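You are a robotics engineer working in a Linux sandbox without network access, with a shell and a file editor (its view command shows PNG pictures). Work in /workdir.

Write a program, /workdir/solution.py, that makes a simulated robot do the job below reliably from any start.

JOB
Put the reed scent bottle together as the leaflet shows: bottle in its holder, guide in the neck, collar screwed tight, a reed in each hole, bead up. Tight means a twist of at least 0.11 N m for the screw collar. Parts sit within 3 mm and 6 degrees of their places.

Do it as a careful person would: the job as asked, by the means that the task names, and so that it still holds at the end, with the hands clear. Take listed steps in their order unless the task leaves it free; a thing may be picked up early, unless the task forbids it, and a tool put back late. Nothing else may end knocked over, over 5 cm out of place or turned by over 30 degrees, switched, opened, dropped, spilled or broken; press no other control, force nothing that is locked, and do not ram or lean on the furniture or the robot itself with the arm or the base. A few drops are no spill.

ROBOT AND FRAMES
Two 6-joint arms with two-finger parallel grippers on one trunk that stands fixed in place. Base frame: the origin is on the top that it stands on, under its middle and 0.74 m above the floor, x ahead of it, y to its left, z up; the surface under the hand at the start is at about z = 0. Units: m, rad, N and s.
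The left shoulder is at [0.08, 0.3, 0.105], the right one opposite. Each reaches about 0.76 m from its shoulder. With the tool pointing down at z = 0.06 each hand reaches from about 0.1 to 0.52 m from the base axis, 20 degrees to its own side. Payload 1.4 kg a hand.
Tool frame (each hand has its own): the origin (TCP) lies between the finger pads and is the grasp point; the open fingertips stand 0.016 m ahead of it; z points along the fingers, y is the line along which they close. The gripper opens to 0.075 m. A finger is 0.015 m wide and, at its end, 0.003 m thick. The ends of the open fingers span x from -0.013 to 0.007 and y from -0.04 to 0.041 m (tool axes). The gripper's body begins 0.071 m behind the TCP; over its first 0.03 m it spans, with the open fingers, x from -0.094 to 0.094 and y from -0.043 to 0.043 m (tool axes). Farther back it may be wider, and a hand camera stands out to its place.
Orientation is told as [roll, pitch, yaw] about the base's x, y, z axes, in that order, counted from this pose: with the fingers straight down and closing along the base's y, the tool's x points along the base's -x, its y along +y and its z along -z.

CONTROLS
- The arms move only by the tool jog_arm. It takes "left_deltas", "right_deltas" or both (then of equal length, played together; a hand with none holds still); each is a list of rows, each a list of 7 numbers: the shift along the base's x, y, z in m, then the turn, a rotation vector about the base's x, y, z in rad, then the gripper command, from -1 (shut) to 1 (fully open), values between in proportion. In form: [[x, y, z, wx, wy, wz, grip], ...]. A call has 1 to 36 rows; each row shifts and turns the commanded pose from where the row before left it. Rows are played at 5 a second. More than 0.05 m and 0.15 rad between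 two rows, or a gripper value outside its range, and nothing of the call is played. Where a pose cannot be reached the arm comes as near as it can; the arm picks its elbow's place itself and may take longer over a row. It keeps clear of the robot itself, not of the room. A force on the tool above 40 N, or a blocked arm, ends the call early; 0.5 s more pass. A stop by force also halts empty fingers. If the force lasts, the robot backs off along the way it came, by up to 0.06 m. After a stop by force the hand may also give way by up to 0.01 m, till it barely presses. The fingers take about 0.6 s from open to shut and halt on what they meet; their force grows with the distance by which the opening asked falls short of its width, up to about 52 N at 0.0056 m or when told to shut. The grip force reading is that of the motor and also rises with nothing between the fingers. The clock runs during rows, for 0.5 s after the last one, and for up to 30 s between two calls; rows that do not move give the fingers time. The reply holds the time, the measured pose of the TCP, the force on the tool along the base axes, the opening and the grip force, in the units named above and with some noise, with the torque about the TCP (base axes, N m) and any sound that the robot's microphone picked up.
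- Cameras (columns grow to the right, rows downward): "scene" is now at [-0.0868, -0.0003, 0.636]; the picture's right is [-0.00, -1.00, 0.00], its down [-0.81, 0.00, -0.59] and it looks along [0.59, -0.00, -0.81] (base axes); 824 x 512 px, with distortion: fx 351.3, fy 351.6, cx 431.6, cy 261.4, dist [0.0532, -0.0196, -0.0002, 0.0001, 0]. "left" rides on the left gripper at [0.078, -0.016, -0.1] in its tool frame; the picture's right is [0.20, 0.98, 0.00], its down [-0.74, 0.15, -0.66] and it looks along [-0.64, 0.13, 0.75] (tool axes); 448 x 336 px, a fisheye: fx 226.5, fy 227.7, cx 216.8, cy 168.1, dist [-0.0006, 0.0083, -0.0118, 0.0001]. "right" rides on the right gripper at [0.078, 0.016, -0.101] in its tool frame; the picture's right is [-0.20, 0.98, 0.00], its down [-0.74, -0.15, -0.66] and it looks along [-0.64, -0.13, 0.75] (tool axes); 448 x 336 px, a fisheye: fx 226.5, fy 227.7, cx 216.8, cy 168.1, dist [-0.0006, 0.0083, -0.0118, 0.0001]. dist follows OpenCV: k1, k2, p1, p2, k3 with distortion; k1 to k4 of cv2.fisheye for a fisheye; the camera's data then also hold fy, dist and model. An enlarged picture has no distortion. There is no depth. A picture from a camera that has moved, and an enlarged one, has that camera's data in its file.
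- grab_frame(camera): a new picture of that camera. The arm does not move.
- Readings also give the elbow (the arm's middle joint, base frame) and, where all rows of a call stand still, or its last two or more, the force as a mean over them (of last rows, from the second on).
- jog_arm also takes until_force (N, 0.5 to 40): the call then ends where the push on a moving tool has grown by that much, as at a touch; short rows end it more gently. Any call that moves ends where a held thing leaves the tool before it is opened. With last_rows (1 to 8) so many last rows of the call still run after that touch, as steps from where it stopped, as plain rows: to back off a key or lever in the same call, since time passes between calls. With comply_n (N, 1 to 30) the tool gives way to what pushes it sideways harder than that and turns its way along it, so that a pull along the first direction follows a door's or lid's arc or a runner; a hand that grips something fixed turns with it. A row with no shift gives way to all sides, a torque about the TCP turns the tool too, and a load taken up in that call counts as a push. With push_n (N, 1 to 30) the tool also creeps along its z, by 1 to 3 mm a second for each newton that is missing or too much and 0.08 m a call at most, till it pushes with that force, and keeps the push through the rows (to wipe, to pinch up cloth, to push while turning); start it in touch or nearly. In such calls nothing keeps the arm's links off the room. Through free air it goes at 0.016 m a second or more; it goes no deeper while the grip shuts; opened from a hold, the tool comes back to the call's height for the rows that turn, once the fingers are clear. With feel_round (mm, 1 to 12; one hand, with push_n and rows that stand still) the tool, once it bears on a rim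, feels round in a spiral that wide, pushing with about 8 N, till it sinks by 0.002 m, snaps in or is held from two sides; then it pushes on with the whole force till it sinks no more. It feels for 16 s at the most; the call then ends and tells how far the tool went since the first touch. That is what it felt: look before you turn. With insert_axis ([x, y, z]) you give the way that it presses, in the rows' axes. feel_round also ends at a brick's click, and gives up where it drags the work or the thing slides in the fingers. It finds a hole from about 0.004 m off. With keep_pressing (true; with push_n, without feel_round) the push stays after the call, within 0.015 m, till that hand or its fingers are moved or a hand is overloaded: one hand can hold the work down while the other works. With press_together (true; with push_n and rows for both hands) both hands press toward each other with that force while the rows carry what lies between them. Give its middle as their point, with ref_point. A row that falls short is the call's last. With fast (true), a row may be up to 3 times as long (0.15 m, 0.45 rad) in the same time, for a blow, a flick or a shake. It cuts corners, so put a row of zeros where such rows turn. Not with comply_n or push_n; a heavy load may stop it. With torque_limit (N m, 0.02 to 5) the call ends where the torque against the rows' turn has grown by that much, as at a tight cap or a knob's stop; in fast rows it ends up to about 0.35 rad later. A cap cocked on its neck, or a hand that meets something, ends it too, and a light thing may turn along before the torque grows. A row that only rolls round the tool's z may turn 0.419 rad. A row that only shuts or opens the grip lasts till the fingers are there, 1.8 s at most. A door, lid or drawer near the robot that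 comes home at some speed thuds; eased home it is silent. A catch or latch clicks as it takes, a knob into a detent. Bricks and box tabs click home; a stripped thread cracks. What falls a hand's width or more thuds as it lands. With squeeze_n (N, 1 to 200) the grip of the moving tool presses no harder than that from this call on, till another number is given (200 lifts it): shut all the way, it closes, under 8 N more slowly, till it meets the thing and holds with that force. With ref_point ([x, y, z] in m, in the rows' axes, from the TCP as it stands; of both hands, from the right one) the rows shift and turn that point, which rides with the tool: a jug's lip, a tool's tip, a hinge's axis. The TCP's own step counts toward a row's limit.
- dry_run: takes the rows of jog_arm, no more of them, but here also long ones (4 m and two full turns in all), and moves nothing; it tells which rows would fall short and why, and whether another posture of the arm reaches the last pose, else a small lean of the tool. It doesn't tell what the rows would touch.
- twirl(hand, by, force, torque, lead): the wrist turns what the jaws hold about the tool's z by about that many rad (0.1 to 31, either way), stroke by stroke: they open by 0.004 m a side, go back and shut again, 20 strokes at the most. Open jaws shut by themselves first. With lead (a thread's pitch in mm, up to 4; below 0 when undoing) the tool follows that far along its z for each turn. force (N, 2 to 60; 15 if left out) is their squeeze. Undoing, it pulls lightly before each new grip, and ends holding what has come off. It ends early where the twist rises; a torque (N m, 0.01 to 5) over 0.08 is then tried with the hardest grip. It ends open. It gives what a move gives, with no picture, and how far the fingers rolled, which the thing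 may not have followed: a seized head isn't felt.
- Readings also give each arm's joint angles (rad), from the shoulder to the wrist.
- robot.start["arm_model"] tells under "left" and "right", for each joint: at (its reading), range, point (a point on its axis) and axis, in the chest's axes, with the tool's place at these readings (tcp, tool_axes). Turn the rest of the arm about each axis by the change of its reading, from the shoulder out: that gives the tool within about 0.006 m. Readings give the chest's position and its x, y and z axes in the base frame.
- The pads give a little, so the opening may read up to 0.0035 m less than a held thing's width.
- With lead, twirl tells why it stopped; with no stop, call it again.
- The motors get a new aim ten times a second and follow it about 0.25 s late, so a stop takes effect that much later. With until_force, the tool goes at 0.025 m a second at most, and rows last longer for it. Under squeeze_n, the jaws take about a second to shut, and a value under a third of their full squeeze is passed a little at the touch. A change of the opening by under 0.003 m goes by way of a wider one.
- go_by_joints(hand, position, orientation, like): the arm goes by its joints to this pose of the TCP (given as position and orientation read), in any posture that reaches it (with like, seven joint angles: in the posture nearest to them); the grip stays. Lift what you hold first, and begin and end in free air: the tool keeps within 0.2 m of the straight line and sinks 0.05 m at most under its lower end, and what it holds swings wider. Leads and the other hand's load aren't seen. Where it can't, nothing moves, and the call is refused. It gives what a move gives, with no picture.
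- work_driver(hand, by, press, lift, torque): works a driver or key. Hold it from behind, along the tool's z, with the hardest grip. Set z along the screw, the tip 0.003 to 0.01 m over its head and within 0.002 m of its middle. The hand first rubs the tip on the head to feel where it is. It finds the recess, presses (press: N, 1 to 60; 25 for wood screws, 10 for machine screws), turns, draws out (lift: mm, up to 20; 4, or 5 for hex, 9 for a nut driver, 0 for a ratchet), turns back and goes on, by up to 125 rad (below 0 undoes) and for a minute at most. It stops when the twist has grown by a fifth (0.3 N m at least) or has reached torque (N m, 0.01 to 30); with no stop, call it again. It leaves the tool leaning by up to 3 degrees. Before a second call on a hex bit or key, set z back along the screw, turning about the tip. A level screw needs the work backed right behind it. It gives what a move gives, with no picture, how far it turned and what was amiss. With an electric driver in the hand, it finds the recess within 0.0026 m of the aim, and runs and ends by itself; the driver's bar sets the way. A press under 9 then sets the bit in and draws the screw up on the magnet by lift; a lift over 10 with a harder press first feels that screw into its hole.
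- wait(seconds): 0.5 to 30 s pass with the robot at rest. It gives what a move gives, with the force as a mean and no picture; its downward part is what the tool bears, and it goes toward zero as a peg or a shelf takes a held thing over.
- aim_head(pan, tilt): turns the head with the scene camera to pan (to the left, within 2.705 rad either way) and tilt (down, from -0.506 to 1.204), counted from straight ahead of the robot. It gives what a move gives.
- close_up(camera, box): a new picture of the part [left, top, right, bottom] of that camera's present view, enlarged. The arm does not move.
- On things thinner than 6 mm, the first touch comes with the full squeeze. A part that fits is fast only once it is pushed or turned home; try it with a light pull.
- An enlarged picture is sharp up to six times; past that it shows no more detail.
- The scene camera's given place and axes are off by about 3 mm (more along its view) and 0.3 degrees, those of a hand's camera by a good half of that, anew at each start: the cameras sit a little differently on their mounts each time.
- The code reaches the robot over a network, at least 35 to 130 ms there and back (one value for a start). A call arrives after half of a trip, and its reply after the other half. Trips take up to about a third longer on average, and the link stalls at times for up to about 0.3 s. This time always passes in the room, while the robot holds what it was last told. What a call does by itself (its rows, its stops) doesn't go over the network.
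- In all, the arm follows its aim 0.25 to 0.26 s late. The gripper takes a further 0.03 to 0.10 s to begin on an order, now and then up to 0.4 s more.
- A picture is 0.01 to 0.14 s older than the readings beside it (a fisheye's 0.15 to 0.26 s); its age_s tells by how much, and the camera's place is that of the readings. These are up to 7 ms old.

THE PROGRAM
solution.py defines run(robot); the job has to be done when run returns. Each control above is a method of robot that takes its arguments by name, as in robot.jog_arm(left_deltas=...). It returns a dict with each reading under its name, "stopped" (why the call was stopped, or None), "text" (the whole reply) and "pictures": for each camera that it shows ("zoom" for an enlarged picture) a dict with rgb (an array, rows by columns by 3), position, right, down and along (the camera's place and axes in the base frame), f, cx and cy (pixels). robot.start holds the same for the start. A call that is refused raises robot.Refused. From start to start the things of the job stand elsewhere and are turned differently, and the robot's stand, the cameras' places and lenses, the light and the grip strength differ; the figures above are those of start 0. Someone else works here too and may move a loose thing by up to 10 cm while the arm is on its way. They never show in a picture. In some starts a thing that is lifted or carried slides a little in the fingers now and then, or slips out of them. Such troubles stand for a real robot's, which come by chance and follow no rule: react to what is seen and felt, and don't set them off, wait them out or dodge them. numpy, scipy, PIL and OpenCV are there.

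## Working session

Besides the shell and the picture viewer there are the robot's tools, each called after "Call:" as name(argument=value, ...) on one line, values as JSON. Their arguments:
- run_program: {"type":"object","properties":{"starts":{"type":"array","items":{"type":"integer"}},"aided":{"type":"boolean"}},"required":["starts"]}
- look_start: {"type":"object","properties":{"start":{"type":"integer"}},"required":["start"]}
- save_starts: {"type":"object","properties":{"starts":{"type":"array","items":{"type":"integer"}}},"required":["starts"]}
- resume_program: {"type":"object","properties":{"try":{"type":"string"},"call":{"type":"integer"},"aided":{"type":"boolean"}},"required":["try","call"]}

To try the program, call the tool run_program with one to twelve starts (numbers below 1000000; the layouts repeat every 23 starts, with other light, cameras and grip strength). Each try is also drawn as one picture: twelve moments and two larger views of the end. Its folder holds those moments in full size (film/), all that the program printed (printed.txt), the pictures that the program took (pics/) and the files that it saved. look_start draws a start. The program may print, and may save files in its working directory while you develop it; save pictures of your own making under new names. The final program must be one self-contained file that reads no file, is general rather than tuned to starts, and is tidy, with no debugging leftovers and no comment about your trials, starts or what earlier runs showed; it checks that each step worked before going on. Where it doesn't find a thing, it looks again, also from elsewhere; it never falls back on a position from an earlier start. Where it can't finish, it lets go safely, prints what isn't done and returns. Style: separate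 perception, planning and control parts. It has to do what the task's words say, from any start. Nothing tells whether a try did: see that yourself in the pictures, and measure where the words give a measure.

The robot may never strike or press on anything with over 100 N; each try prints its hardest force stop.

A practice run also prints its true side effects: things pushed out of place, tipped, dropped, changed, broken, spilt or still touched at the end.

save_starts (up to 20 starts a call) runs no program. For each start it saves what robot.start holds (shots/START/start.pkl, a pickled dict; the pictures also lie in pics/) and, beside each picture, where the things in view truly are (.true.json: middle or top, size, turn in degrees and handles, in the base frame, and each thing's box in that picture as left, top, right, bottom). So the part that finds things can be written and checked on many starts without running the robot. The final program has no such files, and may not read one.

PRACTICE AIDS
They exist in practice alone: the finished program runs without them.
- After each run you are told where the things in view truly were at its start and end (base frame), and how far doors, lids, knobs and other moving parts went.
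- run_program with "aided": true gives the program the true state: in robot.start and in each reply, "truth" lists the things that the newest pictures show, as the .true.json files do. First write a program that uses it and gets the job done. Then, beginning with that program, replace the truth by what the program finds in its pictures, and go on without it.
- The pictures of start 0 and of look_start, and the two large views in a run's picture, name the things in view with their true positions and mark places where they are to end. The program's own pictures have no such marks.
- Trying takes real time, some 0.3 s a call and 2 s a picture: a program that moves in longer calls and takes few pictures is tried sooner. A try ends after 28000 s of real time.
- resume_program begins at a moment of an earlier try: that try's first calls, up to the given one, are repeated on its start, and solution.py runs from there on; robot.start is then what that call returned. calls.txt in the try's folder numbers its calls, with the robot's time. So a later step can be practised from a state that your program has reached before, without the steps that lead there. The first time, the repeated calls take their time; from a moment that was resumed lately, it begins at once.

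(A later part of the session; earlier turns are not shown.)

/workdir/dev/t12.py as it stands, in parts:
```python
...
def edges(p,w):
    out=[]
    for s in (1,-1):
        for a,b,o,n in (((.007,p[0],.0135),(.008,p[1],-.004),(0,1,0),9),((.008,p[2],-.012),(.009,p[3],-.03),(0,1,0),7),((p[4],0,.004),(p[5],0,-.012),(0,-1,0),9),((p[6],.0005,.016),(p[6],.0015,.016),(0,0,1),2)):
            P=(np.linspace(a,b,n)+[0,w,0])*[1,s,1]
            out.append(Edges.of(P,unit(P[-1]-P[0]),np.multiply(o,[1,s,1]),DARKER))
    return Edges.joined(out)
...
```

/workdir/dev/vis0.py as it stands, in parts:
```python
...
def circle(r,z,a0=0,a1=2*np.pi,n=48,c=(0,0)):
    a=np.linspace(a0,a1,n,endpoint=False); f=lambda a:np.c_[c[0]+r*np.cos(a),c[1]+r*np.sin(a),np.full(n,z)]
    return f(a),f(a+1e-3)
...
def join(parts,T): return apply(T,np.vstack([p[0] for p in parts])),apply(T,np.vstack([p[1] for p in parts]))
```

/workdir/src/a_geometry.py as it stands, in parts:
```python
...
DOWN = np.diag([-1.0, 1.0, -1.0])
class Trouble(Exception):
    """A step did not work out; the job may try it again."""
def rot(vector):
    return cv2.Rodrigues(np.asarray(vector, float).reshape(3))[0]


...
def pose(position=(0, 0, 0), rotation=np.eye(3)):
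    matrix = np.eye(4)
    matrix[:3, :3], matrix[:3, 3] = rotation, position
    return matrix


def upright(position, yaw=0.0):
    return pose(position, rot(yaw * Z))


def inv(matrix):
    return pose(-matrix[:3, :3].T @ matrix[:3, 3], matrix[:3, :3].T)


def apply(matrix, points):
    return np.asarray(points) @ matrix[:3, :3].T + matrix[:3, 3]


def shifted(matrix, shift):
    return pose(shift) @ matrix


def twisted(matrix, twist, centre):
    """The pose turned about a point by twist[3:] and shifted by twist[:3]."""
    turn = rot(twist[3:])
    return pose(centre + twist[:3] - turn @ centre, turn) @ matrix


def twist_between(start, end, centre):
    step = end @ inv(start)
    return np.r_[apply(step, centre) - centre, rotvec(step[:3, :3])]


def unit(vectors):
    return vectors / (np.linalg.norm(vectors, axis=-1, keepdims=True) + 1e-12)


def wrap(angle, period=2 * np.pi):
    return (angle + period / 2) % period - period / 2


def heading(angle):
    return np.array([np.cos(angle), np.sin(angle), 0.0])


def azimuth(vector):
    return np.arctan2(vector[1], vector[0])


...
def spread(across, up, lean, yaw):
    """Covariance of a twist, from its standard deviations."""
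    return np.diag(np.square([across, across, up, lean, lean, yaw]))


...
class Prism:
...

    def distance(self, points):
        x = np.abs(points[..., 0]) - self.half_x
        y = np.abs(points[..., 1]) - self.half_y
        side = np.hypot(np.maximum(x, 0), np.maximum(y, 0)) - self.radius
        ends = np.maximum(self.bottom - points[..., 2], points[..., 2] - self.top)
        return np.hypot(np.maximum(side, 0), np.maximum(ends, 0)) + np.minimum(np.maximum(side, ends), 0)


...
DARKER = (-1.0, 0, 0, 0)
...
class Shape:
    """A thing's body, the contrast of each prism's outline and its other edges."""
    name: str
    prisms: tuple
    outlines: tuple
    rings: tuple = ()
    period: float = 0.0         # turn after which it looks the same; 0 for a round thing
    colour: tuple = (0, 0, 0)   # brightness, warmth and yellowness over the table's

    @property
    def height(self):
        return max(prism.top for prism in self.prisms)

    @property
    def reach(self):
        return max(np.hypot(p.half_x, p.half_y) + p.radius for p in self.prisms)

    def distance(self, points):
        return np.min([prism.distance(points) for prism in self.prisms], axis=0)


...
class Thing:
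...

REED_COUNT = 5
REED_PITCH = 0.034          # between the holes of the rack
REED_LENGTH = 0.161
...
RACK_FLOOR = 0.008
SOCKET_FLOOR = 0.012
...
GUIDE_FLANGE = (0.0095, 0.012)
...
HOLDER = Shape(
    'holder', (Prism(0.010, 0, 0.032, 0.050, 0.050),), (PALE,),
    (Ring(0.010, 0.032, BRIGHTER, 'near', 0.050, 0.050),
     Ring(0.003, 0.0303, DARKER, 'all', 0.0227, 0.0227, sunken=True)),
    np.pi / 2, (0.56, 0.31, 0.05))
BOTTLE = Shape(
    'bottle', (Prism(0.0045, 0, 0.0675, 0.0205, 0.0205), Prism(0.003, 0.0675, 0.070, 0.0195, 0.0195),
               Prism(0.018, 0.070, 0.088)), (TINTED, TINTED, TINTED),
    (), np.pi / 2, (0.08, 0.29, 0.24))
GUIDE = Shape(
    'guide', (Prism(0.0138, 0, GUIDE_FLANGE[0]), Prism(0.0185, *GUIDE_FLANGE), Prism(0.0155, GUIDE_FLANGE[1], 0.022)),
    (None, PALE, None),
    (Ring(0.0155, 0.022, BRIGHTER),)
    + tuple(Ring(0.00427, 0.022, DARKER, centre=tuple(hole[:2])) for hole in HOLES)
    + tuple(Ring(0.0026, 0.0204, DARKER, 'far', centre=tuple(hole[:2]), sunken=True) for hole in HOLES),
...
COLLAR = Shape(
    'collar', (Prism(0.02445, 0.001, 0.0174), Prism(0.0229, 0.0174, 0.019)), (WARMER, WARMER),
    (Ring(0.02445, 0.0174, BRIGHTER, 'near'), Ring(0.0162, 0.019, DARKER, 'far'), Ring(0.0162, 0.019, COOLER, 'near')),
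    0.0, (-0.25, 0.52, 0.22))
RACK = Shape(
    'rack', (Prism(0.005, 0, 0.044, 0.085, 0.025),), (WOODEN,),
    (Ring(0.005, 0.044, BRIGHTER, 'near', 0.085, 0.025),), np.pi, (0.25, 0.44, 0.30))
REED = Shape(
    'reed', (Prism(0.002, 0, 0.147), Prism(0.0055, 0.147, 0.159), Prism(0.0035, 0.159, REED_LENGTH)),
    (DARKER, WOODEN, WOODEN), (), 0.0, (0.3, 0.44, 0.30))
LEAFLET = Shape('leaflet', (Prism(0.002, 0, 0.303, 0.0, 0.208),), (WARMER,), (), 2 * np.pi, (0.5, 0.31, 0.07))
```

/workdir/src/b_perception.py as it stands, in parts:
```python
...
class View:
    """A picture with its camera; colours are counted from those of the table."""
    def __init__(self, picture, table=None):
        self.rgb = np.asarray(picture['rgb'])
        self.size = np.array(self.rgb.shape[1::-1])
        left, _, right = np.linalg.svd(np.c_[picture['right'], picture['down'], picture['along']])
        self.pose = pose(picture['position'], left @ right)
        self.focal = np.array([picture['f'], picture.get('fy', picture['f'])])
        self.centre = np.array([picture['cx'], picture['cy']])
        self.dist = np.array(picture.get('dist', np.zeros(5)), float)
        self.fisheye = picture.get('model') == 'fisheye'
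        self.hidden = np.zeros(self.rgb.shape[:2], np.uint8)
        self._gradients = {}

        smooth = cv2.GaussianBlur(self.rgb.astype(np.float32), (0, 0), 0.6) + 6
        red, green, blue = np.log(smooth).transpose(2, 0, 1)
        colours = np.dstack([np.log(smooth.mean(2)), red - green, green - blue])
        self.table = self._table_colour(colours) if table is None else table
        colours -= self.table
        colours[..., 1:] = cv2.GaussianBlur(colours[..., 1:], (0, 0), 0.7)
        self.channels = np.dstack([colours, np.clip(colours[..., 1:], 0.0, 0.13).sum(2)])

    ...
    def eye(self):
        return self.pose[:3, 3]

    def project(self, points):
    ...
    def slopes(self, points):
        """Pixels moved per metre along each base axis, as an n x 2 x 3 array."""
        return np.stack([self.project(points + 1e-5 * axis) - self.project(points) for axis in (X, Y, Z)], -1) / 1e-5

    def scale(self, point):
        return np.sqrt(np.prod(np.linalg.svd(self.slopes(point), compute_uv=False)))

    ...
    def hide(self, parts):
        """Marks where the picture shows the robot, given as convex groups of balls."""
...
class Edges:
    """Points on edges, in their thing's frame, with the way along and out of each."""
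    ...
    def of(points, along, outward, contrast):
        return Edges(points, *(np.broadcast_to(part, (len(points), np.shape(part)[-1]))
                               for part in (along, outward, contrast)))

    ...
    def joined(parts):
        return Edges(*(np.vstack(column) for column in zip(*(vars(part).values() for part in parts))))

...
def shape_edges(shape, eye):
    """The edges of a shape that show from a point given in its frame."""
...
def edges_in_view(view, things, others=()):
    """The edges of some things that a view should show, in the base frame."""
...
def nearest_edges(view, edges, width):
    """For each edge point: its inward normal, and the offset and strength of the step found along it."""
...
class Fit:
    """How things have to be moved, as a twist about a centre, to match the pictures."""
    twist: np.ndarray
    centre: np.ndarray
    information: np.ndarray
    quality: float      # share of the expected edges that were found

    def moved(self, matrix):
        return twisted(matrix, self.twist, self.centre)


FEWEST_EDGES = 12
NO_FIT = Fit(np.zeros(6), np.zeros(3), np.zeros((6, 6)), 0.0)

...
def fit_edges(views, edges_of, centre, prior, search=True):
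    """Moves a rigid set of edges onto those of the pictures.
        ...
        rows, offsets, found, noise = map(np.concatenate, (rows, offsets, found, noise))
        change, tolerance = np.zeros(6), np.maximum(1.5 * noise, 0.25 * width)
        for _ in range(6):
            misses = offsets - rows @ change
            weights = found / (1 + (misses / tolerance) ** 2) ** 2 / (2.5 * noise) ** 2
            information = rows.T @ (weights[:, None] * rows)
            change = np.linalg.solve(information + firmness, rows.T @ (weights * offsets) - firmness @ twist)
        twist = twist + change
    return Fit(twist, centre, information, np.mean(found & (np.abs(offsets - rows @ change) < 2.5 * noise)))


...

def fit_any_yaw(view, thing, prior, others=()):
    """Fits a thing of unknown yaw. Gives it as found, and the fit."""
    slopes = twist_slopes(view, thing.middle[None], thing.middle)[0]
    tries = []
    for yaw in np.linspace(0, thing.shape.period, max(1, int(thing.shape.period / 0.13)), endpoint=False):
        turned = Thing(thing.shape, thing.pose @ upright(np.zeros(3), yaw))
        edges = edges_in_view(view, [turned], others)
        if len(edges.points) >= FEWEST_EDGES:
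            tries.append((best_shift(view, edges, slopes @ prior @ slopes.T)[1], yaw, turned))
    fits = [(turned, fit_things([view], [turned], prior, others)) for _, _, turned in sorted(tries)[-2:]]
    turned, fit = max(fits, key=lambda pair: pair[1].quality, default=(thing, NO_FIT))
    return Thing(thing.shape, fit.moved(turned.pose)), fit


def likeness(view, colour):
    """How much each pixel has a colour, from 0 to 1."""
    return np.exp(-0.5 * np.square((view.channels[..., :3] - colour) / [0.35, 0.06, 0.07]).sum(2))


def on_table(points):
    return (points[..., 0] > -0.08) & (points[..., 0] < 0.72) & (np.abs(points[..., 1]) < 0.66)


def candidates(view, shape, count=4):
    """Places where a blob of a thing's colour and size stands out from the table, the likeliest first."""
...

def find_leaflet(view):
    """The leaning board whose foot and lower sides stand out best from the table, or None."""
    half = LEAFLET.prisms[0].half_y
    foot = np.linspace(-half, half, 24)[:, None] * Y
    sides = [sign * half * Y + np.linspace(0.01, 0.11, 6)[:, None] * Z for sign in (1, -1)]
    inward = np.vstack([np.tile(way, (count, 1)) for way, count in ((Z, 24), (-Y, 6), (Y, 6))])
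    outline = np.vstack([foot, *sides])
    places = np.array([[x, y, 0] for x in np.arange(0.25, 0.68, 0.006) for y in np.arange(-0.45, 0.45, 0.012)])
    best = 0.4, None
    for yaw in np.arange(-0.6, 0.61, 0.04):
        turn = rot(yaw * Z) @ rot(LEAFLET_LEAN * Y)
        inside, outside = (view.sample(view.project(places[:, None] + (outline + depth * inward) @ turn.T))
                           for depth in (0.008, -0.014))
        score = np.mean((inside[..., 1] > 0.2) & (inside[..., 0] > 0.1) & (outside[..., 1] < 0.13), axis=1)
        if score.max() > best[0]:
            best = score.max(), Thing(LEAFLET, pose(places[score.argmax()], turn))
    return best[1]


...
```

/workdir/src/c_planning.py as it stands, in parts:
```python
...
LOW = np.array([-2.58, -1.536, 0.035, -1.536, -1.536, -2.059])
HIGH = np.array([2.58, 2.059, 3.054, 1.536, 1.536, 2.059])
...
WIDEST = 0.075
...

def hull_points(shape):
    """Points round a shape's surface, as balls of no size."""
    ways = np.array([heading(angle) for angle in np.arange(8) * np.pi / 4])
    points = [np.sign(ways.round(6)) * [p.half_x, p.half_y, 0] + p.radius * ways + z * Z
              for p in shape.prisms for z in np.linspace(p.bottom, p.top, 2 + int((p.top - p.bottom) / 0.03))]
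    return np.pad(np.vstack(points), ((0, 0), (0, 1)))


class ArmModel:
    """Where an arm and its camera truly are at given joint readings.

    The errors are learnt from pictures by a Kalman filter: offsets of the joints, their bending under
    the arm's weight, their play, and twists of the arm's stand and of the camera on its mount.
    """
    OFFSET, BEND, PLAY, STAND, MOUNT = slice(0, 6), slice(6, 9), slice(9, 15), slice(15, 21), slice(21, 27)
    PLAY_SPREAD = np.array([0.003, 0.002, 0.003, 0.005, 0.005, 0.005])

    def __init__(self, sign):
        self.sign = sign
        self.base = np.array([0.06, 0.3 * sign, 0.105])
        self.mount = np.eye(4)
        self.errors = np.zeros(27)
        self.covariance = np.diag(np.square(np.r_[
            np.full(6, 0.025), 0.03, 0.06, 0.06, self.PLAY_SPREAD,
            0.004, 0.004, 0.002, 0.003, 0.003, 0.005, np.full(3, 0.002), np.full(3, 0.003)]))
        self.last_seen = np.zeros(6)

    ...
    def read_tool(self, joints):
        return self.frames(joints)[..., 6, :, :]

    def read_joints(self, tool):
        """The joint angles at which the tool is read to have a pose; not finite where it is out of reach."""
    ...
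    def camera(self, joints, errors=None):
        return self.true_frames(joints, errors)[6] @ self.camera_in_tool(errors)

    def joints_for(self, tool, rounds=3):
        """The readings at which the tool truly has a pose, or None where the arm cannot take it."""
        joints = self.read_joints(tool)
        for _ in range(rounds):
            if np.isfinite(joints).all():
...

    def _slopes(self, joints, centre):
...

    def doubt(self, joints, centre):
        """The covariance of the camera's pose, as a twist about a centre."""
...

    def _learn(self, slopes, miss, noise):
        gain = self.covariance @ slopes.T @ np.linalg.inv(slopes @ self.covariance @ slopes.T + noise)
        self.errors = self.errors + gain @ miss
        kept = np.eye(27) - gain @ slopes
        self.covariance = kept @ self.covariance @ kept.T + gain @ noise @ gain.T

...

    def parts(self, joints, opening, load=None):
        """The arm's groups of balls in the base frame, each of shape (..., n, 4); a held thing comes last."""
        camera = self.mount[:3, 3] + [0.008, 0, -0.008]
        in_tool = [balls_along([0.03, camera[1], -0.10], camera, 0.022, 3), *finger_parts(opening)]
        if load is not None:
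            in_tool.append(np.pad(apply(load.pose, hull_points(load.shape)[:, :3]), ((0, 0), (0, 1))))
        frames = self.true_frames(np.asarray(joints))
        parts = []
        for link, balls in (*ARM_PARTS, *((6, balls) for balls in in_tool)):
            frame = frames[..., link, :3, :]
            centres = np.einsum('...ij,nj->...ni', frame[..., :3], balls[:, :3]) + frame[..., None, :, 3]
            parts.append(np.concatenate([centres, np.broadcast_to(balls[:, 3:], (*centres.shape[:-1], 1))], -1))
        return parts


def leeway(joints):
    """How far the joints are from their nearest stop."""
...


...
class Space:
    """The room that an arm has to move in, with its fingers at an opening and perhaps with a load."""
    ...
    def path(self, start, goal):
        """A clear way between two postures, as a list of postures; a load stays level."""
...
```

```bash
cd /workdir; python3 - <<'EOF'
p='/workdir/src/b_perception.py'; s=open(p).read()
s=s.replace("np.array([picture['cx'], picture['cy']])","np.array([picture['cx'], picture['cy']]) - 0.5")
s=s.replace('''    information: np.ndarray
    quality: float      # share of the expected edges that were found
''','''    covariance: np.ndarray
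    found: int          # edge points that matched
    quality: float      # their share of those that should show
''')
s=s.replace("NO_FIT = Fit(np.zeros(6), np.zeros(3), np.zeros((6, 6)), 0.0)","NO_FIT = Fit(np.zeros(6), np.zeros(3), np.eye(6), 0, 0.0)")
s=s.replace("""    return Fit(twist, centre, information, np.mean(found & (np.abs(offsets - rows @ change) < 2.5 * noise)))
""","""    found &= np.abs(offsets - rows @ change) < 2.5 * noise
    return Fit(twist, centre, np.linalg.inv(information + firmness), found.sum(), found.mean())
""")
s=s.replace("key=lambda pair: pair[1].quality","key=lambda pair: pair[1].found")
a=s.index("def on_table("); b=s.index("def find_leaflet")
s=s[:a]+'''def candidates(view, shape, leaflet, count=4):
    """Places where a blob of a thing's colour and size stands out from the table, the likeliest first."""
    cell = 0.003
    grid = np.dstack([*np.meshgrid(np.arange(-0.08, 0.66, cell), np.arange(-0.62, 0.62, cell), indexing='ij')])
    grid = np.dstack([grid, np.full(grid.shape[:2], 0.7 * shape.height)])
    pixels = np.float32(view.project(grid))
    blocked = view.hidden.copy()
    if leaflet is not None:
        outline = view.project(apply(leaflet.pose, hull_points(LEAFLET)))
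        cv2.fillConvexPoly(blocked, cv2.convexHull(np.int32(outline)), 1)
    like, table = (cv2.remap(np.float32(image), pixels[..., 0], pixels[..., 1], cv2.INTER_LINEAR) for image in (
        likeness(view, shape.colour) * (blocked == 0), np.abs(view.channels[..., 1]) < 0.1))
    size = max(shape.reach, shape.height / 2) / cell
    inner, outer = (cv2.GaussianBlur(like, (0, 0), factor * size) for factor in (0.5, 1.3))
    score = (inner - outer) * (0.15 + cv2.GaussianBlur(table, (0, 0), 1.3 * size))
    places = []
    for _ in range(count):
        i, j = np.unravel_index(score.argmax(), score.shape)
        if score[i, j] < 0.015:
            break
        places.append(grid[i, j] * [1, 1, 0])
        cv2.circle(score, (int(j), int(i)), int(1.5 * size), 0, -1)
    return places


def sightings(view, shape, leaflet, others):
    """Where a view may show a thing standing on the table, the best match first."""
    found = []
    for place in candidates(view, shape, leaflet):
        thing, fit = fit_any_yaw(view, Thing(shape, upright(place)), spread(0.3 * shape.reach, 0.0005, 0.003, 0.1), others)
        whole = len(shape_edges(shape, apply(inv(thing.pose), view.eye)).points)
        if fit.quality > 0.4 and all(other.distance(thing.middle) > 0.005 for other in others):
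            found.append((fit.found / whole, thing))
            if found[-1][0] > 0.6:
                break
    return [thing for share, thing in sorted(found, key=lambda pair: -pair[0]) if share > 0.25]


def finger_edges(opening):
    """Straight stretches of the fingers' outline as their own camera sees it, in the tool's frame."""
    stretches = (((0.0063, 0.0028, 0.0135), (0.0073, 0.0051, -0.004), Y, 9),
                 ((0.0073, 0.0065, -0.012), (0.0083, 0.0127, -0.030), Y, 7),
                 ((-0.0140, 0, 0.004), (-0.0252, 0, -0.012), -Y, 9),
                 ((0.0055, 0.0005, 0.016), (0.0055, 0.0015, 0.016), Z, 2))
    parts = []
    for mirror, (start, end, outward, count) in itertools.product(([1, 1, 1], [1, -1, 1]), stretches):
        points = (np.linspace(start, end, count) + opening / 2 * Y) * mirror
        parts.append(Edges.of(points, unit(points[-1] - points[0]), outward * mirror, DARKER))
    return Edges.joined(parts)


'''+s[b:]
open(p,'w').write(s)

p='/workdir/src/c_planning.py'; s=open(p).read()
a=s.index("def hull_points("); b=s.index("class ArmModel")
s=s[:a]+s[b:]
s=s.replace("hull_points(load.shape)[:, :3]","hull_points(load.shape)")
a=s.index("    def _learn("); b=s.index("    def parts(")
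s=s[:a]+'''    def _learn(self, slopes, miss, before, after):
        """Takes in a fit that moved something by miss and shrank its covariance from before to after."""
        gain = self.covariance @ slopes.T @ np.linalg.inv(before)
        self.errors = self.errors + gain @ miss
        self.covariance = self.covariance - gain @ (before - after) @ gain.T

    def learn_camera(self, joints, fit, prior):
        """Takes in a fit of things that were seen from the camera, with the prior that it had."""
        self._learn(self._slopes(joints, fit.centre), -fit.twist, prior, fit.covariance + 0.002 * prior)

    def learn_mount(self, view, opening):
        """Finds the camera's place on the hand from the fingers in a view given in the tool's frame."""
        prior = np.diag(np.square([0.002] * 3 + [1e-5] * 3))
        fit = fit_edges([view], lambda _, step: finger_edges(opening).moved(step), np.zeros(3), prior)
        if fit.quality > 0.6:
            self._learn(np.eye(27)[self.MOUNT][:3], -fit.twist[:3], prior[:3, :3],
                        fit.covariance[:3, :3] + 0.04 * prior[:3, :3])

'''+s[b:]
s=s.replace("0.004, 0.004, 0.002, 0.003, 0.003, 0.005, np.full(3, 0.002)","0.006, 0.006, 0.002, 0.005, 0.005, 0.005, np.full(3, 0.002)")
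open(p,'w').write(s)

p='/workdir/src/a_geometry.py'; s=open(p).read()
s=s.replace('''REED_COUNT = 5
''','''def hull_points(shape):
    """Points round a shape's surface."""
    ways = np.array([heading(angle) for angle in np.arange(8) * np.pi / 4])
    return np.vstack([np.sign(ways.round(6)) * [p.half_x, p.half_y, 0] + p.radius * ways + z * Z for p in shape.prisms
                      for z in np.linspace(p.bottom, p.top, 2 + int((p.top - p.bottom) / 0.03))])


REED_COUNT = 5
''')
s=s.replace('''    def distance(self, points):
        return self.shape.distance(apply(inv(self.pose), points))
''','''    @property
    def hull(self):
        return apply(self.pose, hull_points(self.shape))

    def distance(self, points):
        return self.shape.distance(apply(inv(self.pose), points))

    def moved(self, step):
        return Thing(self.shape, step @ self.pose)
''')
open(p,'w').write(s)
EOF
cat > src/d_control.py <<'EOF'


# =============================================================================
# Control
# =============================================================================

class Camera:
    """Takes views with one camera; correction turns its given pose into the true one."""

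    def __init__(self, robot, name):
        self.robot, self.name = robot, name
        self.lens = View(robot.start['pictures'][name])
        self.correction = np.eye(4)

    def _view(self, picture, table):
        view = View(picture, table)
        view.pose = self.correction @ view.pose
        return view

    def wide(self):
        self.lens = self._view(self.robot.grab_frame(camera=self.name)['pictures'][self.name], None)
        return self.lens

    def close_up(self, points, margin):
        """An enlarged view of some points and a margin round them."""
        pixels = self.lens.project(points)
        margin = margin * self.lens.scale(points.mean(0))
        low, high = np.maximum(pixels.min(0) - margin, 0), np.minimum(pixels.max(0) + margin, self.lens.size)
        if np.any(high - low < 8):
            raise Trouble(f'the {self.name} camera does not face what it should show')
        reply = self.robot.close_up(camera=self.name, box=[int(value) for value in (*low, *high)])
        return self._view(reply['pictures']['zoom'], self.lens.table)


class Hand:
    """One arm with its gripper and its camera.

    Friction leaves each joint anywhere within a dead band round its aim, so a joint is aimed past
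    its goal by half that band, and what is still missing after a move is added to its bias.
    """
    FRICTION = np.array([0.007, 0.017, 0.019, 0.022, 0.021, 0.013])
    ROWS = 36

    def __init__(self, robot, side):
        self.robot, self.side = robot, side
        self.model = ArmModel(1 if side == 'left' else -1)
        self.camera = Camera(robot, side)
        self._read(robot.start)
        self.aim, self.bias, self.bearing = self.joints, np.zeros(6), np.zeros(6)
        self.friction = self.FRICTION.copy()
        self.aim_is_known = False
        self.command = 1.0
        self.load = None        # the held thing, in the tool's frame

        self.model.mount = self.camera.lens.pose = inv(self.model.read_tool(self.joints)) @ self.camera.lens.pose
        self.model.learn_mount(self.camera.lens, self.opening)

    def _read(self, reply):
        turn = Rotation.from_euler('xyz', reply[f'{self.side}_orientation']).as_matrix() @ DOWN
        self.joints = self.model.read_joints(pose(reply[f'{self.side}_position'], turn))
        self.opening = reply[f'{self.side}_grip_width']
        return reply

    @property
    def tool(self):
        return self.model.tool(self.joints)

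    @property
    def held(self):
        return self.load.moved(self.tool)

    def parts(self):
        return self.model.parts(self.joints, self.opening)

    def close_up(self, points, margin):
        self.camera.lens.pose = self.model.camera(self.joints)
        self.camera.correction = self.camera.lens.pose @ inv(self.model.read_tool(self.joints) @ self.model.mount)
        return self.camera.close_up(points, margin).hide(self.parts()[-4:])

    def _jog(self, rows, **options):
        for first in range(0, len(rows), self.ROWS):
            chunk = [[*map(float, row), float(self.command)] for row in rows[first:first + self.ROWS]]
            reply = self._read(self.robot.jog_arm(**{f'{self.side}_deltas': chunk}, **options))
            if reply['stopped']:
                self.lose_aim()
                raise Trouble(f'the {self.side} arm stopped: {reply["stopped"]}')

    def lose_aim(self):
        """Notes that the robot has set the arm's aim by itself."""
        self.aim, self.bias, self.bearing, self.aim_is_known = self.joints, np.zeros(6), np.zeros(6), False

    def regain_aim(self):
        """In free air, sets the arm's aim to where it stands."""
        if self.aim_is_known:
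            return
        tool, sign, aim = self.model.read_tool(self.joints), self.model.sign, self.joints
        like = [-sign * aim[0], aim[1], 0, aim[2], aim[3], sign * aim[4] + np.pi / 2, sign * aim[5]]
        try:
            self._read(self.robot.go_by_joints(
                hand=self.side, position=tool[:3, 3].tolist(), like=[float(angle) for angle in like],
                orientation=Rotation.from_matrix(tool[:3, :3] @ DOWN).as_euler('xyz').tolist()))
        except self.robot.Refused:
            return
        self.aim, self.bias, self.aim_is_known = aim, np.zeros(6), True
        self.bearing = np.clip((aim - self.joints) / self.friction, -1, 1)

    def _drive(self, postures, touching=False, rest=2):
        """Plays one row for each posture."""
        aims, at, before, bearing = [self.aim], self.joints, self.joints, self.bearing
        for posture in postures:
            moves = np.abs(posture - at) > 0.0004
            bearing, at = np.where(moves, np.sign(posture - at), bearing), np.where(moves, posture, at)
            aims.append(np.clip(at + self.bias + bearing * self.friction, LOW + 0.003, HIGH - 0.003))
        tools, rows = self.model.read_tool(np.array(aims)), []
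        for start, end in zip(tools, tools[1:]):
            twist = twist_between(start, end, start[:3, 3])
            count = 1 + int(max(np.linalg.norm(twist[:3]) / 0.048, np.linalg.norm(twist[3:]) / 0.145))
            rows += [twist / count] * count
        turned_back = bearing * self.bearing < -0.9
        self.aim, self.bearing = aims[-1], bearing
        self._jog(rows + [np.zeros(6)] * rest)
        if not touching:
            short = (at - self.joints) * bearing
            self.friction += np.where(turned_back & (np.abs(at - before) < 0.05), np.clip(0.3 * short, -0.003, 0.003), 0)
            self.friction = np.clip(self.friction, 0.5 * self.FRICTION, 1.6 * self.FRICTION)
            stuck = (short > 0.0007) & (np.abs(self.joints - before) < 0.0005) & ~turned_back
            self.bias = self.aim - self.joints - bearing * (self.friction - 0.001 * stuck)

    def follow(self, way, speed=0.16, touching=False, rest=2):
        """Moves through a list of postures, starting and ending gently."""
        way = np.array([self.joints, *way])
        places = self.model.read_tool(way)[:, :3, 3]
        lengths = np.maximum(np.linalg.norm(np.diff(places, axis=0), axis=1), 0.3 * np.abs(np.diff(way, axis=0)).max(1))
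        along = np.r_[0, np.cumsum(lengths + 1e-9)]
        time = np.linspace(0, 1, 3 + int(6 * along[-1] / speed))[1:]
        share = time - 0.7 * np.sin(2 * np.pi * time) / (2 * np.pi) * np.abs(2 * time - 1)
        self._drive(np.array([np.interp(share * along[-1], along, angles) for angles in way.T]).T, touching, rest)

    def line(self, tool):
        """The postures that take the tool straight to a pose."""
        start = self.tool
        twist = twist_between(start, tool, start[:3, 3])
        count = 1 + int(max(np.linalg.norm(twist[:3]) / 0.012, np.linalg.norm(twist[3:]) / 0.08))
        way = [self.model.joints_for(twisted(start, twist * k / count, start[:3, 3])) for k in range(1, count + 1)]
        if any(posture is None for posture in way):
            raise Trouble(f'the {self.side} arm cannot reach that far')
        return way

    def glide(self, tool, speed=0.06, touching=False):
        self.follow(self.line(tool), speed, touching)

    def settle(self, tool, point=np.zeros(3), within=0.0005, turn=0.012):
        """Corrects the pose till a point of the tool's frame is close enough to where it should be."""
        for _ in range(7):
            miss = twist_between(self.tool, tool, apply(self.tool, point))
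            if np.linalg.norm(miss[:3]) < within and np.linalg.norm(miss[3:]) < turn:
                break
            self._drive(self.line(tool))
        return np.linalg.norm(apply(self.tool, point) - apply(tool, point))

    def open_to(self, opening):
        self.command = np.clip(2 * opening / WIDEST - 1, -1, 1)
        self._jog([np.zeros(6)])

    def grip(self, force):
        self.command = -1.0
        self._jog([np.zeros(6)] * 2, squeeze_n=force)
EOF
cat > src/e_job.py <<'EOF'


# =============================================================================
# The job
# =============================================================================

@dataclass(frozen=True)
class Part:
    """How a part is held, and how it goes into its place."""
    shape: Shape
    width: float        # between the fingers
    opening: float      # of the fingers as they come down round it
    tip_height: float   # of the fingertips over its foot
    squeeze: float
    depth: float        # by which it sinks from the rim into its place

    def grip(self, tilt):
        """The tool's pose in the frame of the part."""
        reach = 0.004 if self.shape is BOTTLE else 0.0115
        height = self.tip_height + (0.016 - reach) * np.cos(tilt) + 0.006 * np.sin(tilt)
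        return pose(height * Z, rot(-tilt * Y) @ DOWN) @ pose(-reach * Z)


PARTS = (Part(BOTTLE, 0.050, 0.075, 0.040, 25, 0.020),
         Part(GUIDE, 0.031, 0.052, 0.0140, 15, 0.0095),
         Part(COLLAR, 0.049, 0.072, 0.005, 20, 0.017))
PARKED = np.array([1.1, -0.5, 1.7, 1.2, 0, 0])
FIXED = spread(0.0002, 0.0002, 0.001, 0.001)
LOOSE = spread(0.004, 0.0007, 0.004, 0.08)
IN_FINGERS = np.diag(np.square([0.003, 0.0007, 0.003, 0.015, 0.08, 0.03]))


def turned_spread(covariance, rotation):
    both = np.kron(np.eye(2), rotation)
    return both @ covariance @ both.T


class Job:
    def __init__(self, robot):
        self.robot = robot
        self.head = Camera(robot, 'scene')
        self.hands = [Hand(robot, 'left'), Hand(robot, 'right')]
        self.things = {}        # by shape name, where each was last seen
        self.reeds = []         # in the rack
        self.calibrated = set()

    # ---- Looking ------------------------------------------------------------

    def others(self, *left_out):
        names = [shape.name for shape in left_out]
        return [thing for name, thing in self.things.items() if name not in names] + self.reeds

    def from_head(self, points=None, margin=0.02):
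        view = self.head.wide() if points is None else self.head.close_up(points, margin)
        return view.hide([part for hand in self.hands for part in hand.parts()])

    def confirm(self, thing, prior):
        """A thing as an enlarged view from the head shows it near where it is expected, or None."""
        view = self.from_head(thing.hull)
        seen, fit = fit_any_yaw(view, thing, prior, self.others(thing.shape))
        return seen if fit.quality > 0.5 else None

    def find(self, shape, wide):
        self.things.pop(shape.name, None)
        for thing in sightings(wide, shape, self.things.get('leaflet'), self.others()):
            seen = self.confirm(thing, spread(0.002, 0.0003, 0.002, 0.1))
            if seen is not None:
                self.things[shape.name] = seen
                return True
        return False

    def level_head(self):
        """Sets the head camera's height by the known size of the holder."""
        holder = self.things['holder']
        fit = fit_things([self.from_head(holder.hull)], [holder], spread(0.006, 0.006, 0.003, 0.01), self.others(HOLDER))
        if fit.quality > 0.6:
            seen = fit.moved(holder.pose)
            self.head.correction = shifted(self.head.correction, -seen[2, 3] * Z)
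            self.things['holder'] = Thing(HOLDER, upright(seen[:3, 3] * [1, 1, 0], azimuth(seen[:3, 0])))

    def first_survey(self):
        self.robot.aim_head(pan=0.0, tilt=1.0)
        wide = self.from_head()
        leaflet = find_leaflet(wide)
        if leaflet is not None:
            self.things['leaflet'] = leaflet
        if not self.find(HOLDER, wide):
            raise Trouble('the holder is not to be seen')
        self.level_head()
        self.survey([RACK, BOTTLE, GUIDE, COLLAR])

    def survey(self, shapes):
        wide = self.from_head()
        for shape in shapes:
            self.find(shape, wide)
        if RACK in shapes and 'rack' in self.things:
            rack = self.things['rack']
            self.reeds = [Thing(REED, upright(apply(rack.pose, [(k - 2) * REED_PITCH, 0, RACK_FLOOR]))) for k in range(5)]

    def register(self, hand, view, things, slack, least=0.45):
        """Corrects the arm's model by things in its camera's view. Gives the step to where they are seen."""
        prior = 1.5 * hand.model.doubt(hand.joints, things[0].middle) + slack
        others = self.others(*(thing.shape for thing in things)) + ([hand.held] if hand.load else [])
        fit = fit_things([view], things, prior, others)
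        if fit.quality < least:
            raise Trouble(f'the {hand.side} camera does not show the {things[0].shape.name} where it was')
        before = hand.model.camera(hand.joints)
        hand.model.learn_camera(hand.joints, fit, prior)
        correction = hand.model.camera(hand.joints) @ inv(before)
        view.pose = correction @ view.pose
        return correction @ fit.moved(np.eye(4))

    def measure_load(self, hand, view):
        """Corrects where the held thing sits in the fingers."""
        held, tool = hand.held, hand.tool
        fit = fit_things([view], [held], turned_spread(IN_FINGERS, tool[:3, :3]))
        if fit.quality < 0.35:
            raise Trouble(f'the {held.shape.name} is not in the fingers as it was')
        hand.load = Thing(held.shape, inv(tool) @ fit.moved(held.pose))

    # ---- Moving -------------------------------------------------------------

    def space(self, hand, opening=None, load=None, without=()):
        other = self.hands[hand is self.hands[0]]
        return Space(hand.model, self.others(*without), other.parts(), hand.opening if opening is None else opening, load)

    def travel(self, hand, joints):
        if joints is None:
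            raise Trouble(f'the {hand.side} arm cannot reach that far')
        hand.follow(self.space(hand, load=hand.load).path(hand.joints, joints)[1:], 0.11 if hand.load else 0.16, rest=3)

    def park(self, hand):
        parked = PARKED * [hand.model.sign, 1, 1, 1, 1, 1]
        if np.abs(hand.joints - parked).max() > 0.1:
            self.travel(hand, parked)
        hand.regain_aim()

    def rise_from_start(self, hand):
        """Goes straight up, back and aside, which needs no knowledge of the table."""
        tool, axis = hand.tool, np.cross(heading(hand.joints[0]), Z)
        way = [hand.model.read_joints(twisted(tool, np.r_[0.04 * k * Z, 0.24 * k * axis], tool[:3, 3])) for k in range(1, 5)]
        parked = PARKED * [hand.model.sign, 1, 1, 1, 1, 1]
        hand.follow([joints for joints in way if leeway(joints) > 0] + [np.r_[hand.joints[0], parked[1:]], parked])
        hand.regain_aim()

    def viewpoints(self, hand, point, distance):
        """Postures from which the hand's camera faces a point, the most comfortable first."""
        space, found = self.space(hand), []
        outward = azimuth(point - hand.model.base)
        for roll, tilt, aside in itertools.product(np.arange(-1.6, 1.7, 0.4), (0, 0.2, 0.4, 0.6, 0.8), (0.25, 0.45)):
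            turn = rot((outward + roll) * Z) @ rot(-tilt * Y) @ DOWN
            tool = pose(point - turn @ (hand.model.mount[:3, 3] + distance * unit(np.array([-aside, 0, 1]))), turn)
            cost, joints = space.cost([tool], 0.045)
            if joints is not None:
                found.append((cost + tilt, joints))
        return [joints for _, joints in sorted(found, key=lambda pair: pair[0])]

    def calibrate(self, hand):
        """Learns an arm's errors from two looks at the holder."""
        holder = self.things['holder']
        postures = self.viewpoints(hand, holder.middle, 0.22) + self.viewpoints(hand, holder.middle, 0.3)
        seen_from = []
        for joints in postures:
            if all(np.abs(joints - before).max() > 0.7 for before in seen_from):
                self.travel(hand, joints)
                seen_from.append(joints)
                self.register(hand, hand.close_up(holder.hull, 0.03), [holder], FIXED)
                if len(seen_from) == 2:
                    break
        self.calibrated.add(hand.side)

    # ---- Bottle, guide and collar ---------------------------------------------

    def seat(self, part):
        """Where a part is to be set down, with the yaw of the holder."""
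        height = {BOTTLE: SOCKET_FLOOR, GUIDE: SOCKET_FLOOR + BOTTLE.height - GUIDE_FLANGE[0],
                  COLLAR: SOCKET_FLOOR + BOTTLE.height - 0.006}[part.shape]
        return self.things['holder'].pose @ pose(height * Z)

    def best_yaw(self, hand, part, place, tilt, lifts, without):
        """The cheapest yaw for holding a part at a place and at heights over it, with its cost."""
        space = self.space(hand, part.opening, without=without)
        square = part.shape is BOTTLE
        yaws = azimuth(place[:3, 0]) + np.arange(0, 2 * np.pi, np.pi / 2 if square else np.pi / 12)
        costs = [space.cost([upright(place[:3, 3] + lift * Z, yaw) @ part.grip(tilt) for lift in lifts], 0.002)[0]
                 for yaw in yaws]
        return min(costs), yaws[np.argmin(costs)]

    def plan_transfer(self, part, source, target):
        """The best hand and tilt for taking a part from one place to another, and the yaws at both."""
        plans = []
        for hand, tilt in itertools.product(self.hands, (0.0, 0.15, 0.3, 0.45, 0.6)):
            take, take_yaw = self.best_yaw(hand, part, source, tilt, (0, 0.05), [part.shape])
            if take < np.inf:
                put, put_yaw = self.best_yaw(hand, part, target, tilt, (0, part.depth + 0.02), [BOTTLE, GUIDE, COLLAR][:PARTS.index(part) + 1])
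                plans.append((take + put + 1.5 * tilt, hand, tilt, take_yaw, put_yaw))
        best = min(plans, key=lambda plan: plan[0], default=(np.inf,))
        return best[1:] if best[0] < np.inf else None

    def pick(self, hand, part, tilt, yaw):
        thing, grip = self.things[part.shape.name], part.grip(tilt)
        clear = part.shape.height - part.tip_height

        def grasp():
            turn = wrap(thing.yaw - yaw, np.pi / 2) if part.shape is BOTTLE else 0
            return upright(thing.position, yaw + turn) @ grip

        hand.open_to(part.opening)
        self.travel(hand, hand.model.joints_for(shifted(grasp(), max(0.045, clear + 0.015) * Z)))
        for lift in (min(clear + 0.004, 0.02), 0):
            thing = thing.moved(self.register(hand, hand.close_up(thing.hull, 0.02 if lift else 0.01), [thing], LOOSE))
            self.things[part.shape.name] = thing
            hand.glide(shifted(grasp(), lift * Z))
            hand.settle(shifted(grasp(), lift * Z), within=0.001 if lift else 0.0007, turn=0.02)
        hand.grip(part.squeeze)
        if abs(hand.opening + 0.001 - part.width) > 0.003:
            raise Trouble(f'the fingers did not close on the {part.shape.name} as they should')
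        load = inv(hand.tool) @ self.things.pop(part.shape.name).pose
        hand.load = Thing(part.shape, shifted(load, -apply(load, grip[2, 3] * Z)[1] * Y))
        self.measure_load(hand, hand.close_up(hand.held.hull, 0.008))
        hand.glide(shifted(hand.tool, 0.045 * Z))
        self.measure_load(hand, hand.close_up(hand.held.hull, 0.008))

    def put(self, hand, part, target, yaw):
        """Lowers the held part into its place and lets go."""
        holder = self.things['holder']

        def tool_at(height):
            tool_yaw = azimuth(np.cross(hand.load.pose[1, :3], Z))
            own_yaw = np.round(tool_yaw / (np.pi / 2)) * np.pi / 2 if part.shape is BOTTLE else tool_yaw
            return upright(target[:3, 3] + height * Z, yaw - own_yaw) @ inv(hand.load.pose)

        self.travel(hand, hand.model.joints_for(tool_at(part.depth + 0.018)))
        for _ in range(2):
            view = hand.close_up(np.vstack([holder.hull, hand.held.hull]), 0.005)
            self.register(hand, view, [holder], FIXED)
            self.measure_load(hand, hand.close_up(hand.held.hull, 0.008))
            hand.glide(tool_at(part.depth + 0.003))
            hand.settle(tool_at(part.depth + 0.003), hand.load.position)
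        hand.glide(tool_at(-0.003), 0.025, touching=True)
        print('sunk to', (hand.held.position - target[:3, 3]) * 1000)
        view = hand.close_up(np.vstack([holder.hull, hand.held.hull]), 0.005)
        self.register(hand, view, [holder], FIXED)
        self.measure_load(hand, hand.close_up(hand.held.hull, 0.008))
        print('seen at', (hand.held.position - target[:3, 3]) * 1000)
        self.things[part.shape.name], hand.load = hand.held, None
        hand.glide(hand.tool, touching=True)
        hand.open_to(part.width + 0.016)
        hand.glide(shifted(hand.tool, (part.shape.height - part.tip_height + 0.012) * Z))

    def fit_part(self, part):
        plan = self.plan_transfer(part, self.things[part.shape.name].pose, self.seat(part))
        if plan is None:
            raise Trouble(f'no hand can bring the {part.shape.name}')
        hand, tilt, take_yaw, put_yaw = plan
        print(part.shape.name, hand.side, tilt, take_yaw, put_yaw)
        if hand.side not in self.calibrated:
            self.calibrate(hand)
        self.pick(hand, part, tilt, take_yaw)
        self.put(hand, part, self.seat(part), put_yaw)
        self.park(hand)
        self.confirm(self.things[part.shape.name], spread(0.001, 0.003, 0.02, 0.1))

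    def run(self):
        for hand in self.hands:
            self.rise_from_start(hand)
        self.first_survey()
        for part in PARTS:
            self.fit_part(part)


def run(robot):
    Job(robot).run()
EOF
cat > dev/trailer.py <<'EOF'


# ---- development only ----
import pickle, time, sys, traceback, os
np.set_printoptions(precision=1, suppress=True, linewidth=200)
_S = dict(n=0, calls=0, clock=0.0, truth={}, job=None)
class _Robot:
    def __init__(s, r): s.r = r; s.start = r.start; s.Refused = r.Refused
    def __getattr__(s, name):
        f = getattr(s.r, name)
        def g(**k):
            _S['calls'] += 1
            t = time.time(); r = f(**k); _S['wall'] = _S.get('wall', 0) + time.time() - t
            _S['clock'] = r.get('clock', _S['clock']); _S['last'] = r
            if 'truth' in r: _S['truth'] = r['truth']
            snd = [l for l in r.get('text', '').split('\n') if 'sound' in l.lower() or 'hear' in l.lower()]
            if r.get('stopped') or snd: _log(name, 'STOPPED', r.get('stopped'), snd)
            return r
        return g
def _log(*a): print('[%d %.0fs]' % (_S['calls'], _S['clock']), *a, flush=True)
def _overlay(v, edges, scale=1.0):
    im = np.ascontiguousarray((255 * (v.rgb[..., ::-1] / 255.) ** .8).astype(np.uint8))
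    if scale != 1: im = cv2.resize(im, None, fx=scale, fy=scale, interpolation=cv2.INTER_CUBIC)
    if len(edges.points):
        n, o, s = nearest_edges(v, edges, 2.0); tol = 2.5 * np.hypot(.3, .00012 * v.scale(edges.points.mean(0)))
        for p, oo, ss in zip(v.project(edges.points), o, s):
            cv2.circle(im, tuple(np.int32(((p + .5) * scale - .5) * 16)), 16, (0, 255, 0) if ss > .035 and abs(oo) < tol else (0, 0, 255), -1, cv2.LINE_AA, 4)
    return im
_fit_things = fit_things
def fit_things(views, things, prior, others=(), search=True):
    fit = _fit_things(views, things, prior, others, search)
    caller = sys._getframe(1).f_code.co_name
    if caller in ('<listcomp>', 'fit_any_yaw') and not np.all(views[0].dist == 0): return fit
    _S['n'] += 1; os.makedirs('dbg', exist_ok=True); name = 'dbg/%03d_%s_%s' % (_S['n'], things[0].shape.name, caller.strip('<>'))
    moved = [Thing(t.shape, fit.moved(t.pose)) for t in things]
    for k, v in enumerate(views): cv2.imwrite(name + '_%d.jpg' % k, _overlay(v, edges_in_view(v, moved, others), 1.0 if v.size[0] > 500 else 1.3))
    light = [dict(rgb=v.rgb, pose=v.pose, focal=v.focal, centre=v.centre, dist=v.dist, fisheye=v.fisheye, table=v.table, hidden=np.packbits(v.hidden)) for v in views]
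    pickle.dump((light, [(t.shape.name, t.pose) for t in things], prior, [(t.shape.name, t.pose) for t in others]), open(name + '.pkl', 'wb'))
    _log('  fit', name[4:], 'q %.2f n %d' % (fit.quality, fit.found), fit.twist * 1000, 'sd', np.sqrt(np.diag(fit.covariance)) * 1000)
    return fit
_settle = Hand.settle
def _settle2(self, tool, point=np.zeros(3), **k):
    c = _S['calls']; m0 = twist_between(self.tool, tool, apply(self.tool, point)); r = _settle(self, tool, point, **k)
    _log('  settle', _S['calls'] - c, 'calls', m0 * 1000, '->', twist_between(self.tool, tool, apply(self.tool, point)) * 1000); return r
Hand.settle = _settle2
def _trace(cls, name):
    f = getattr(cls, name)
    def g(self, *a, **k):
        _log(name, *[getattr(getattr(x, 'shape', None), 'name', getattr(x, 'side', '')) for x in a]); return f(self, *a, **k)
    setattr(cls, name, g)
for _n in TRACED: _trace(Job, _n)
_grip = Hand.grip
def _grip2(self, force): _grip(self, force); _log('  grip width %.1f force %s' % (self.opening * 1000, _S['last'][self.side + '_gripper_force']))
Hand.grip = _grip2
def checkpoint(job, name):
    robot = job.robot; holders = [job, job.head] + job.hands + [h.camera for h in job.hands]
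    for o in holders: o.robot = None
    import copyreg, io
    class P(pickle.Pickler):
        def persistent_id(s, o):
            if isinstance(o, type) and globals().get(o.__name__) is o and o.__module__ == __name__: return o.__name__
            if isinstance(o, (Shape, Part)):
                for k, v in globals().items():
                    if v is o: return k
    P(open('state_%s.pkl' % name, 'wb')).dump(job)
    for o in holders: o.robot = robot
    _log('CHECKPOINT', name)
def restore(path, robot):
    class U(pickle.Unpickler):
        def persistent_load(s, k): return globals()[k]
    job = U(open(path, 'rb')).load()
    for o in [job, job.head] + job.hands + [h.camera for h in job.hands]: o.robot = robot
    return job
def run(robot):
    t0 = time.time(); robot = _Robot(robot)
    try: MAIN(robot)
    except Exception: traceback.print_exc(file=sys.stdout)
    _log('end; wall %.0f s, of it in calls %.0f s' % (time.time() - t0, _S.get('wall', 0)))
EOF
cat > dev/build.py <<'EOF'
import glob,sys
src=''.join(open(f).read() for f in sorted(glob.glob('/workdir/src/[a-z]_*.py')))
if sys.argv[1]!='final':
    src+='\n\n'+open(sys.argv[1]).read()+open('/workdir/dev/trailer.py').read()
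open('/workdir/solution.py','w').write(src)
compile(src,'solution.py','exec'); print(len(src.split('\n')),'lines')
EOF
cat > dev/m1.py <<'EOF'
TRACED=['first_survey','calibrate','pick','put','park']
def MAIN(robot):
    job=Job(robot)
    for hand in job.hands: job.rise_from_start(hand)
    job.first_survey()
    for n,t in job.things.items(): _log(n,t.position*1000,'%.1f'%np.degrees(t.yaw))
    _log('head',job.head.correction[:3,3]*1000)
    for part in PARTS:
        job.fit_part(part)
        for h in job.hands: _log(h.side,h.model.errors*1000,'friction',h.friction*1000)
        checkpoint(job,part.shape.name)
EOF
python3 dev/build.py dev/m1.py
```

```text
1449 lines
```

Call:
run_program(starts=[0], aided=true)

```text
start 0: the program ran to its end; ended at 103 s after 64 calls; force stops 0; side effects: none; picture: runs/008_start0/film.png
truly, at the start (base frame, m): diffuser bottle middle [0.229, 0.178, 0.044], turned -113.0 degrees; reed guide middle [0.339, 0.388, 0.011], turned 103.0 degrees; diffuser reed middle [0.319, -0.163, 0.089], turned -80.0 degrees; diffuser reed middle [0.325, -0.196, 0.089], turned -80.0 degrees; diffuser reed middle [0.334, -0.228, 0.089], turned -65.0 degrees; diffuser reed middle [0.336, -0.263, 0.089], turned -80.0 degrees; diffuser reed middle [0.342, -0.297, 0.089], turned -80.0 degrees; screw collar middle [0.292, 0.271, 0.01], turned 110.0 degrees; reed rack middle [0.332, -0.229, 0.022], turned -80.0 degrees; leaflet middle [0.591, 0.157, 0.133], turned -77.0 degrees; bottle holder middle [0.35, 0.02, 0.016], turned -90.0 degrees
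truly, at the end (base frame, m): diffuser bottle middle [0.358, 0.019, 0.065], turned -90.0 degrees; reed guide middle [0.379, 0.301, 0.011], turned 106.0 degrees; diffuser reed middle [0.319, -0.163, 0.089], turned -80.0 degrees; diffuser reed middle [0.325, -0.196, 0.089], turned -80.0 degrees; diffuser reed middle [0.334, -0.228, 0.089], turned -65.0 degrees; diffuser reed middle [0.336, -0.263, 0.089], turned -80.0 degrees; diffuser reed middle [0.342, -0.297, 0.089], turned -80.0 degrees; screw collar middle [0.292, 0.271, 0.01], turned 110.0 degrees; leaflet middle [0.591, 0.157, 0.133], turned -77.0 degrees; bottle holder middle [0.35, 0.02, 0.016], turned -90.0 degrees; reed rack middle [0.332, -0.229, 0.022], turned -80.0 degrees
6  0.7] sd [0.1 0.1 0.2 6.1 2.8 1.9]
[45 71s]   fit 020_bottle_measure_load q 0.68 n 58 [-0.2 -0.1  0.1 -0.1  1.1 -3.6] sd [0.2 0.2 0.2 2.8 6.8 9.2]
[53 81s]   settle 7 calls [ 0.3 -0.4  0.4 -3.8 -0.2  4.3] -> [ 0.4 -1.7  1.5 -3.6 -4.1 -0.7]
sunk to [ 1.6 -0.2 15.7]
[55 84s]   fit 021_holder_register q 0.82 n 64 [-0.7 -0.7 -1.2  0.4 -1.2 -1.4] sd [0.1 0.1 0.2 5.7 2.6 1.9]
[56 84s]   fit 022_bottle_measure_load q 0.60 n 51 [-0.4  0.1 -0.6  6.3 81.1 -3.5] sd [ 0.2  0.2  1.   4.1  9.2 14.5]
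seen at [-1.8  0.7 15.9]
[59 91s] park left
[61 97s]   fit 023_bottle_fit_any_yaw q 0.53 n 69 [  0.3  -0.9   3.6  11.8  24.7 -63.1] sd [0.8 0.1 1.  1.9 8.9 4.6]
[61 97s]   fit 024_bottle_fit_any_yaw q 0.69 n 85 [ 0.1 -1.6  3.4 18.3 43.7 29.6] sd [0.7 0.1 0.9 3.1 6.8 5.8]
[61 97s] left [ 5.4 -0.5 -0.5 -4.2  7.9 -3.5 14.1 -1.2 -0.1  0.6  0.1 -0.2  1.7 -2.4 -0.3  0.7 -4.6 -0.2  1.  -0.3  0.2 -3.4 -0.2 -0.2 -1.   0.2  0.4] friction [ 3.5 17.  16.5 17.9 13.8  9. ]
[61 97s] right [ 0.   0.   0.   0.   0.   0.   0.   0.   0.   0.   0.   0.   0.   0.   0.   0.   0.   0.   0.   0.   0.   3.1 -0.2 -1.   0.   0.   0. ] friction [ 7. 17. 19. 22. 21. 13.]
[61 97s] CHECKPOINT bottle
guide left 0.3 0.436795181955576 5.496790144819817
[61 97s] pick left guide  
[64 103s]   fit 025_guide_register q 0.00 n 0 [-0. -0. -0. -0.  0.  0.] sd [ 6.7  5.5  2.7 11.  12.5 80.6]
Traceback (most recent call last):
  File "solution.py", line 1446, in run
    try: MAIN(robot)
         ~~~~^^^^^^^
  File "solution.py", line 1368, in MAIN
    job.fit_part(part)
    ~~~~~~~~~~~~^^^^^^
  File "solution.py", line 1343, in fit_part
    self.pick(hand, part, tilt, take_yaw)
    ~~~~~~~~~^^^^^^^^^^^^^^^^^^^^^^^^^^^^
  File "solution.py", line 1419, in g
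    _log(name, *[getattr(getattr(x, 'shape', None), 'name', getattr(x, 'side', '')) for x in a]); return f(self, *a, **k)
                                                                                                         ~^^^^^^^^^^^^^^^
  File "solution.py", line 1295, in pick
    thing = thing.moved(self.register(hand, hand.close_up(thing.hull, 0.02 if lift else 0.01), [thing], LOOSE))
                        ~~~~~~~~~~~~~^^^^^^^^^^^^^^^^^^^^^^^^^^^^^^^^^^^^^^^^^^^^^^^^^^^^^^^^^^^^^^^^^^^^^^^^^
  File "solution.py", line 1190, in register
    raise Trouble(f'the {hand.side} camera does not show the {things[0].shape.name} where it was')
<run_path>.Trouble: the left camera does not show the guide where it was
[64 103s] end; wall 176 s, of it in calls 161 s
```

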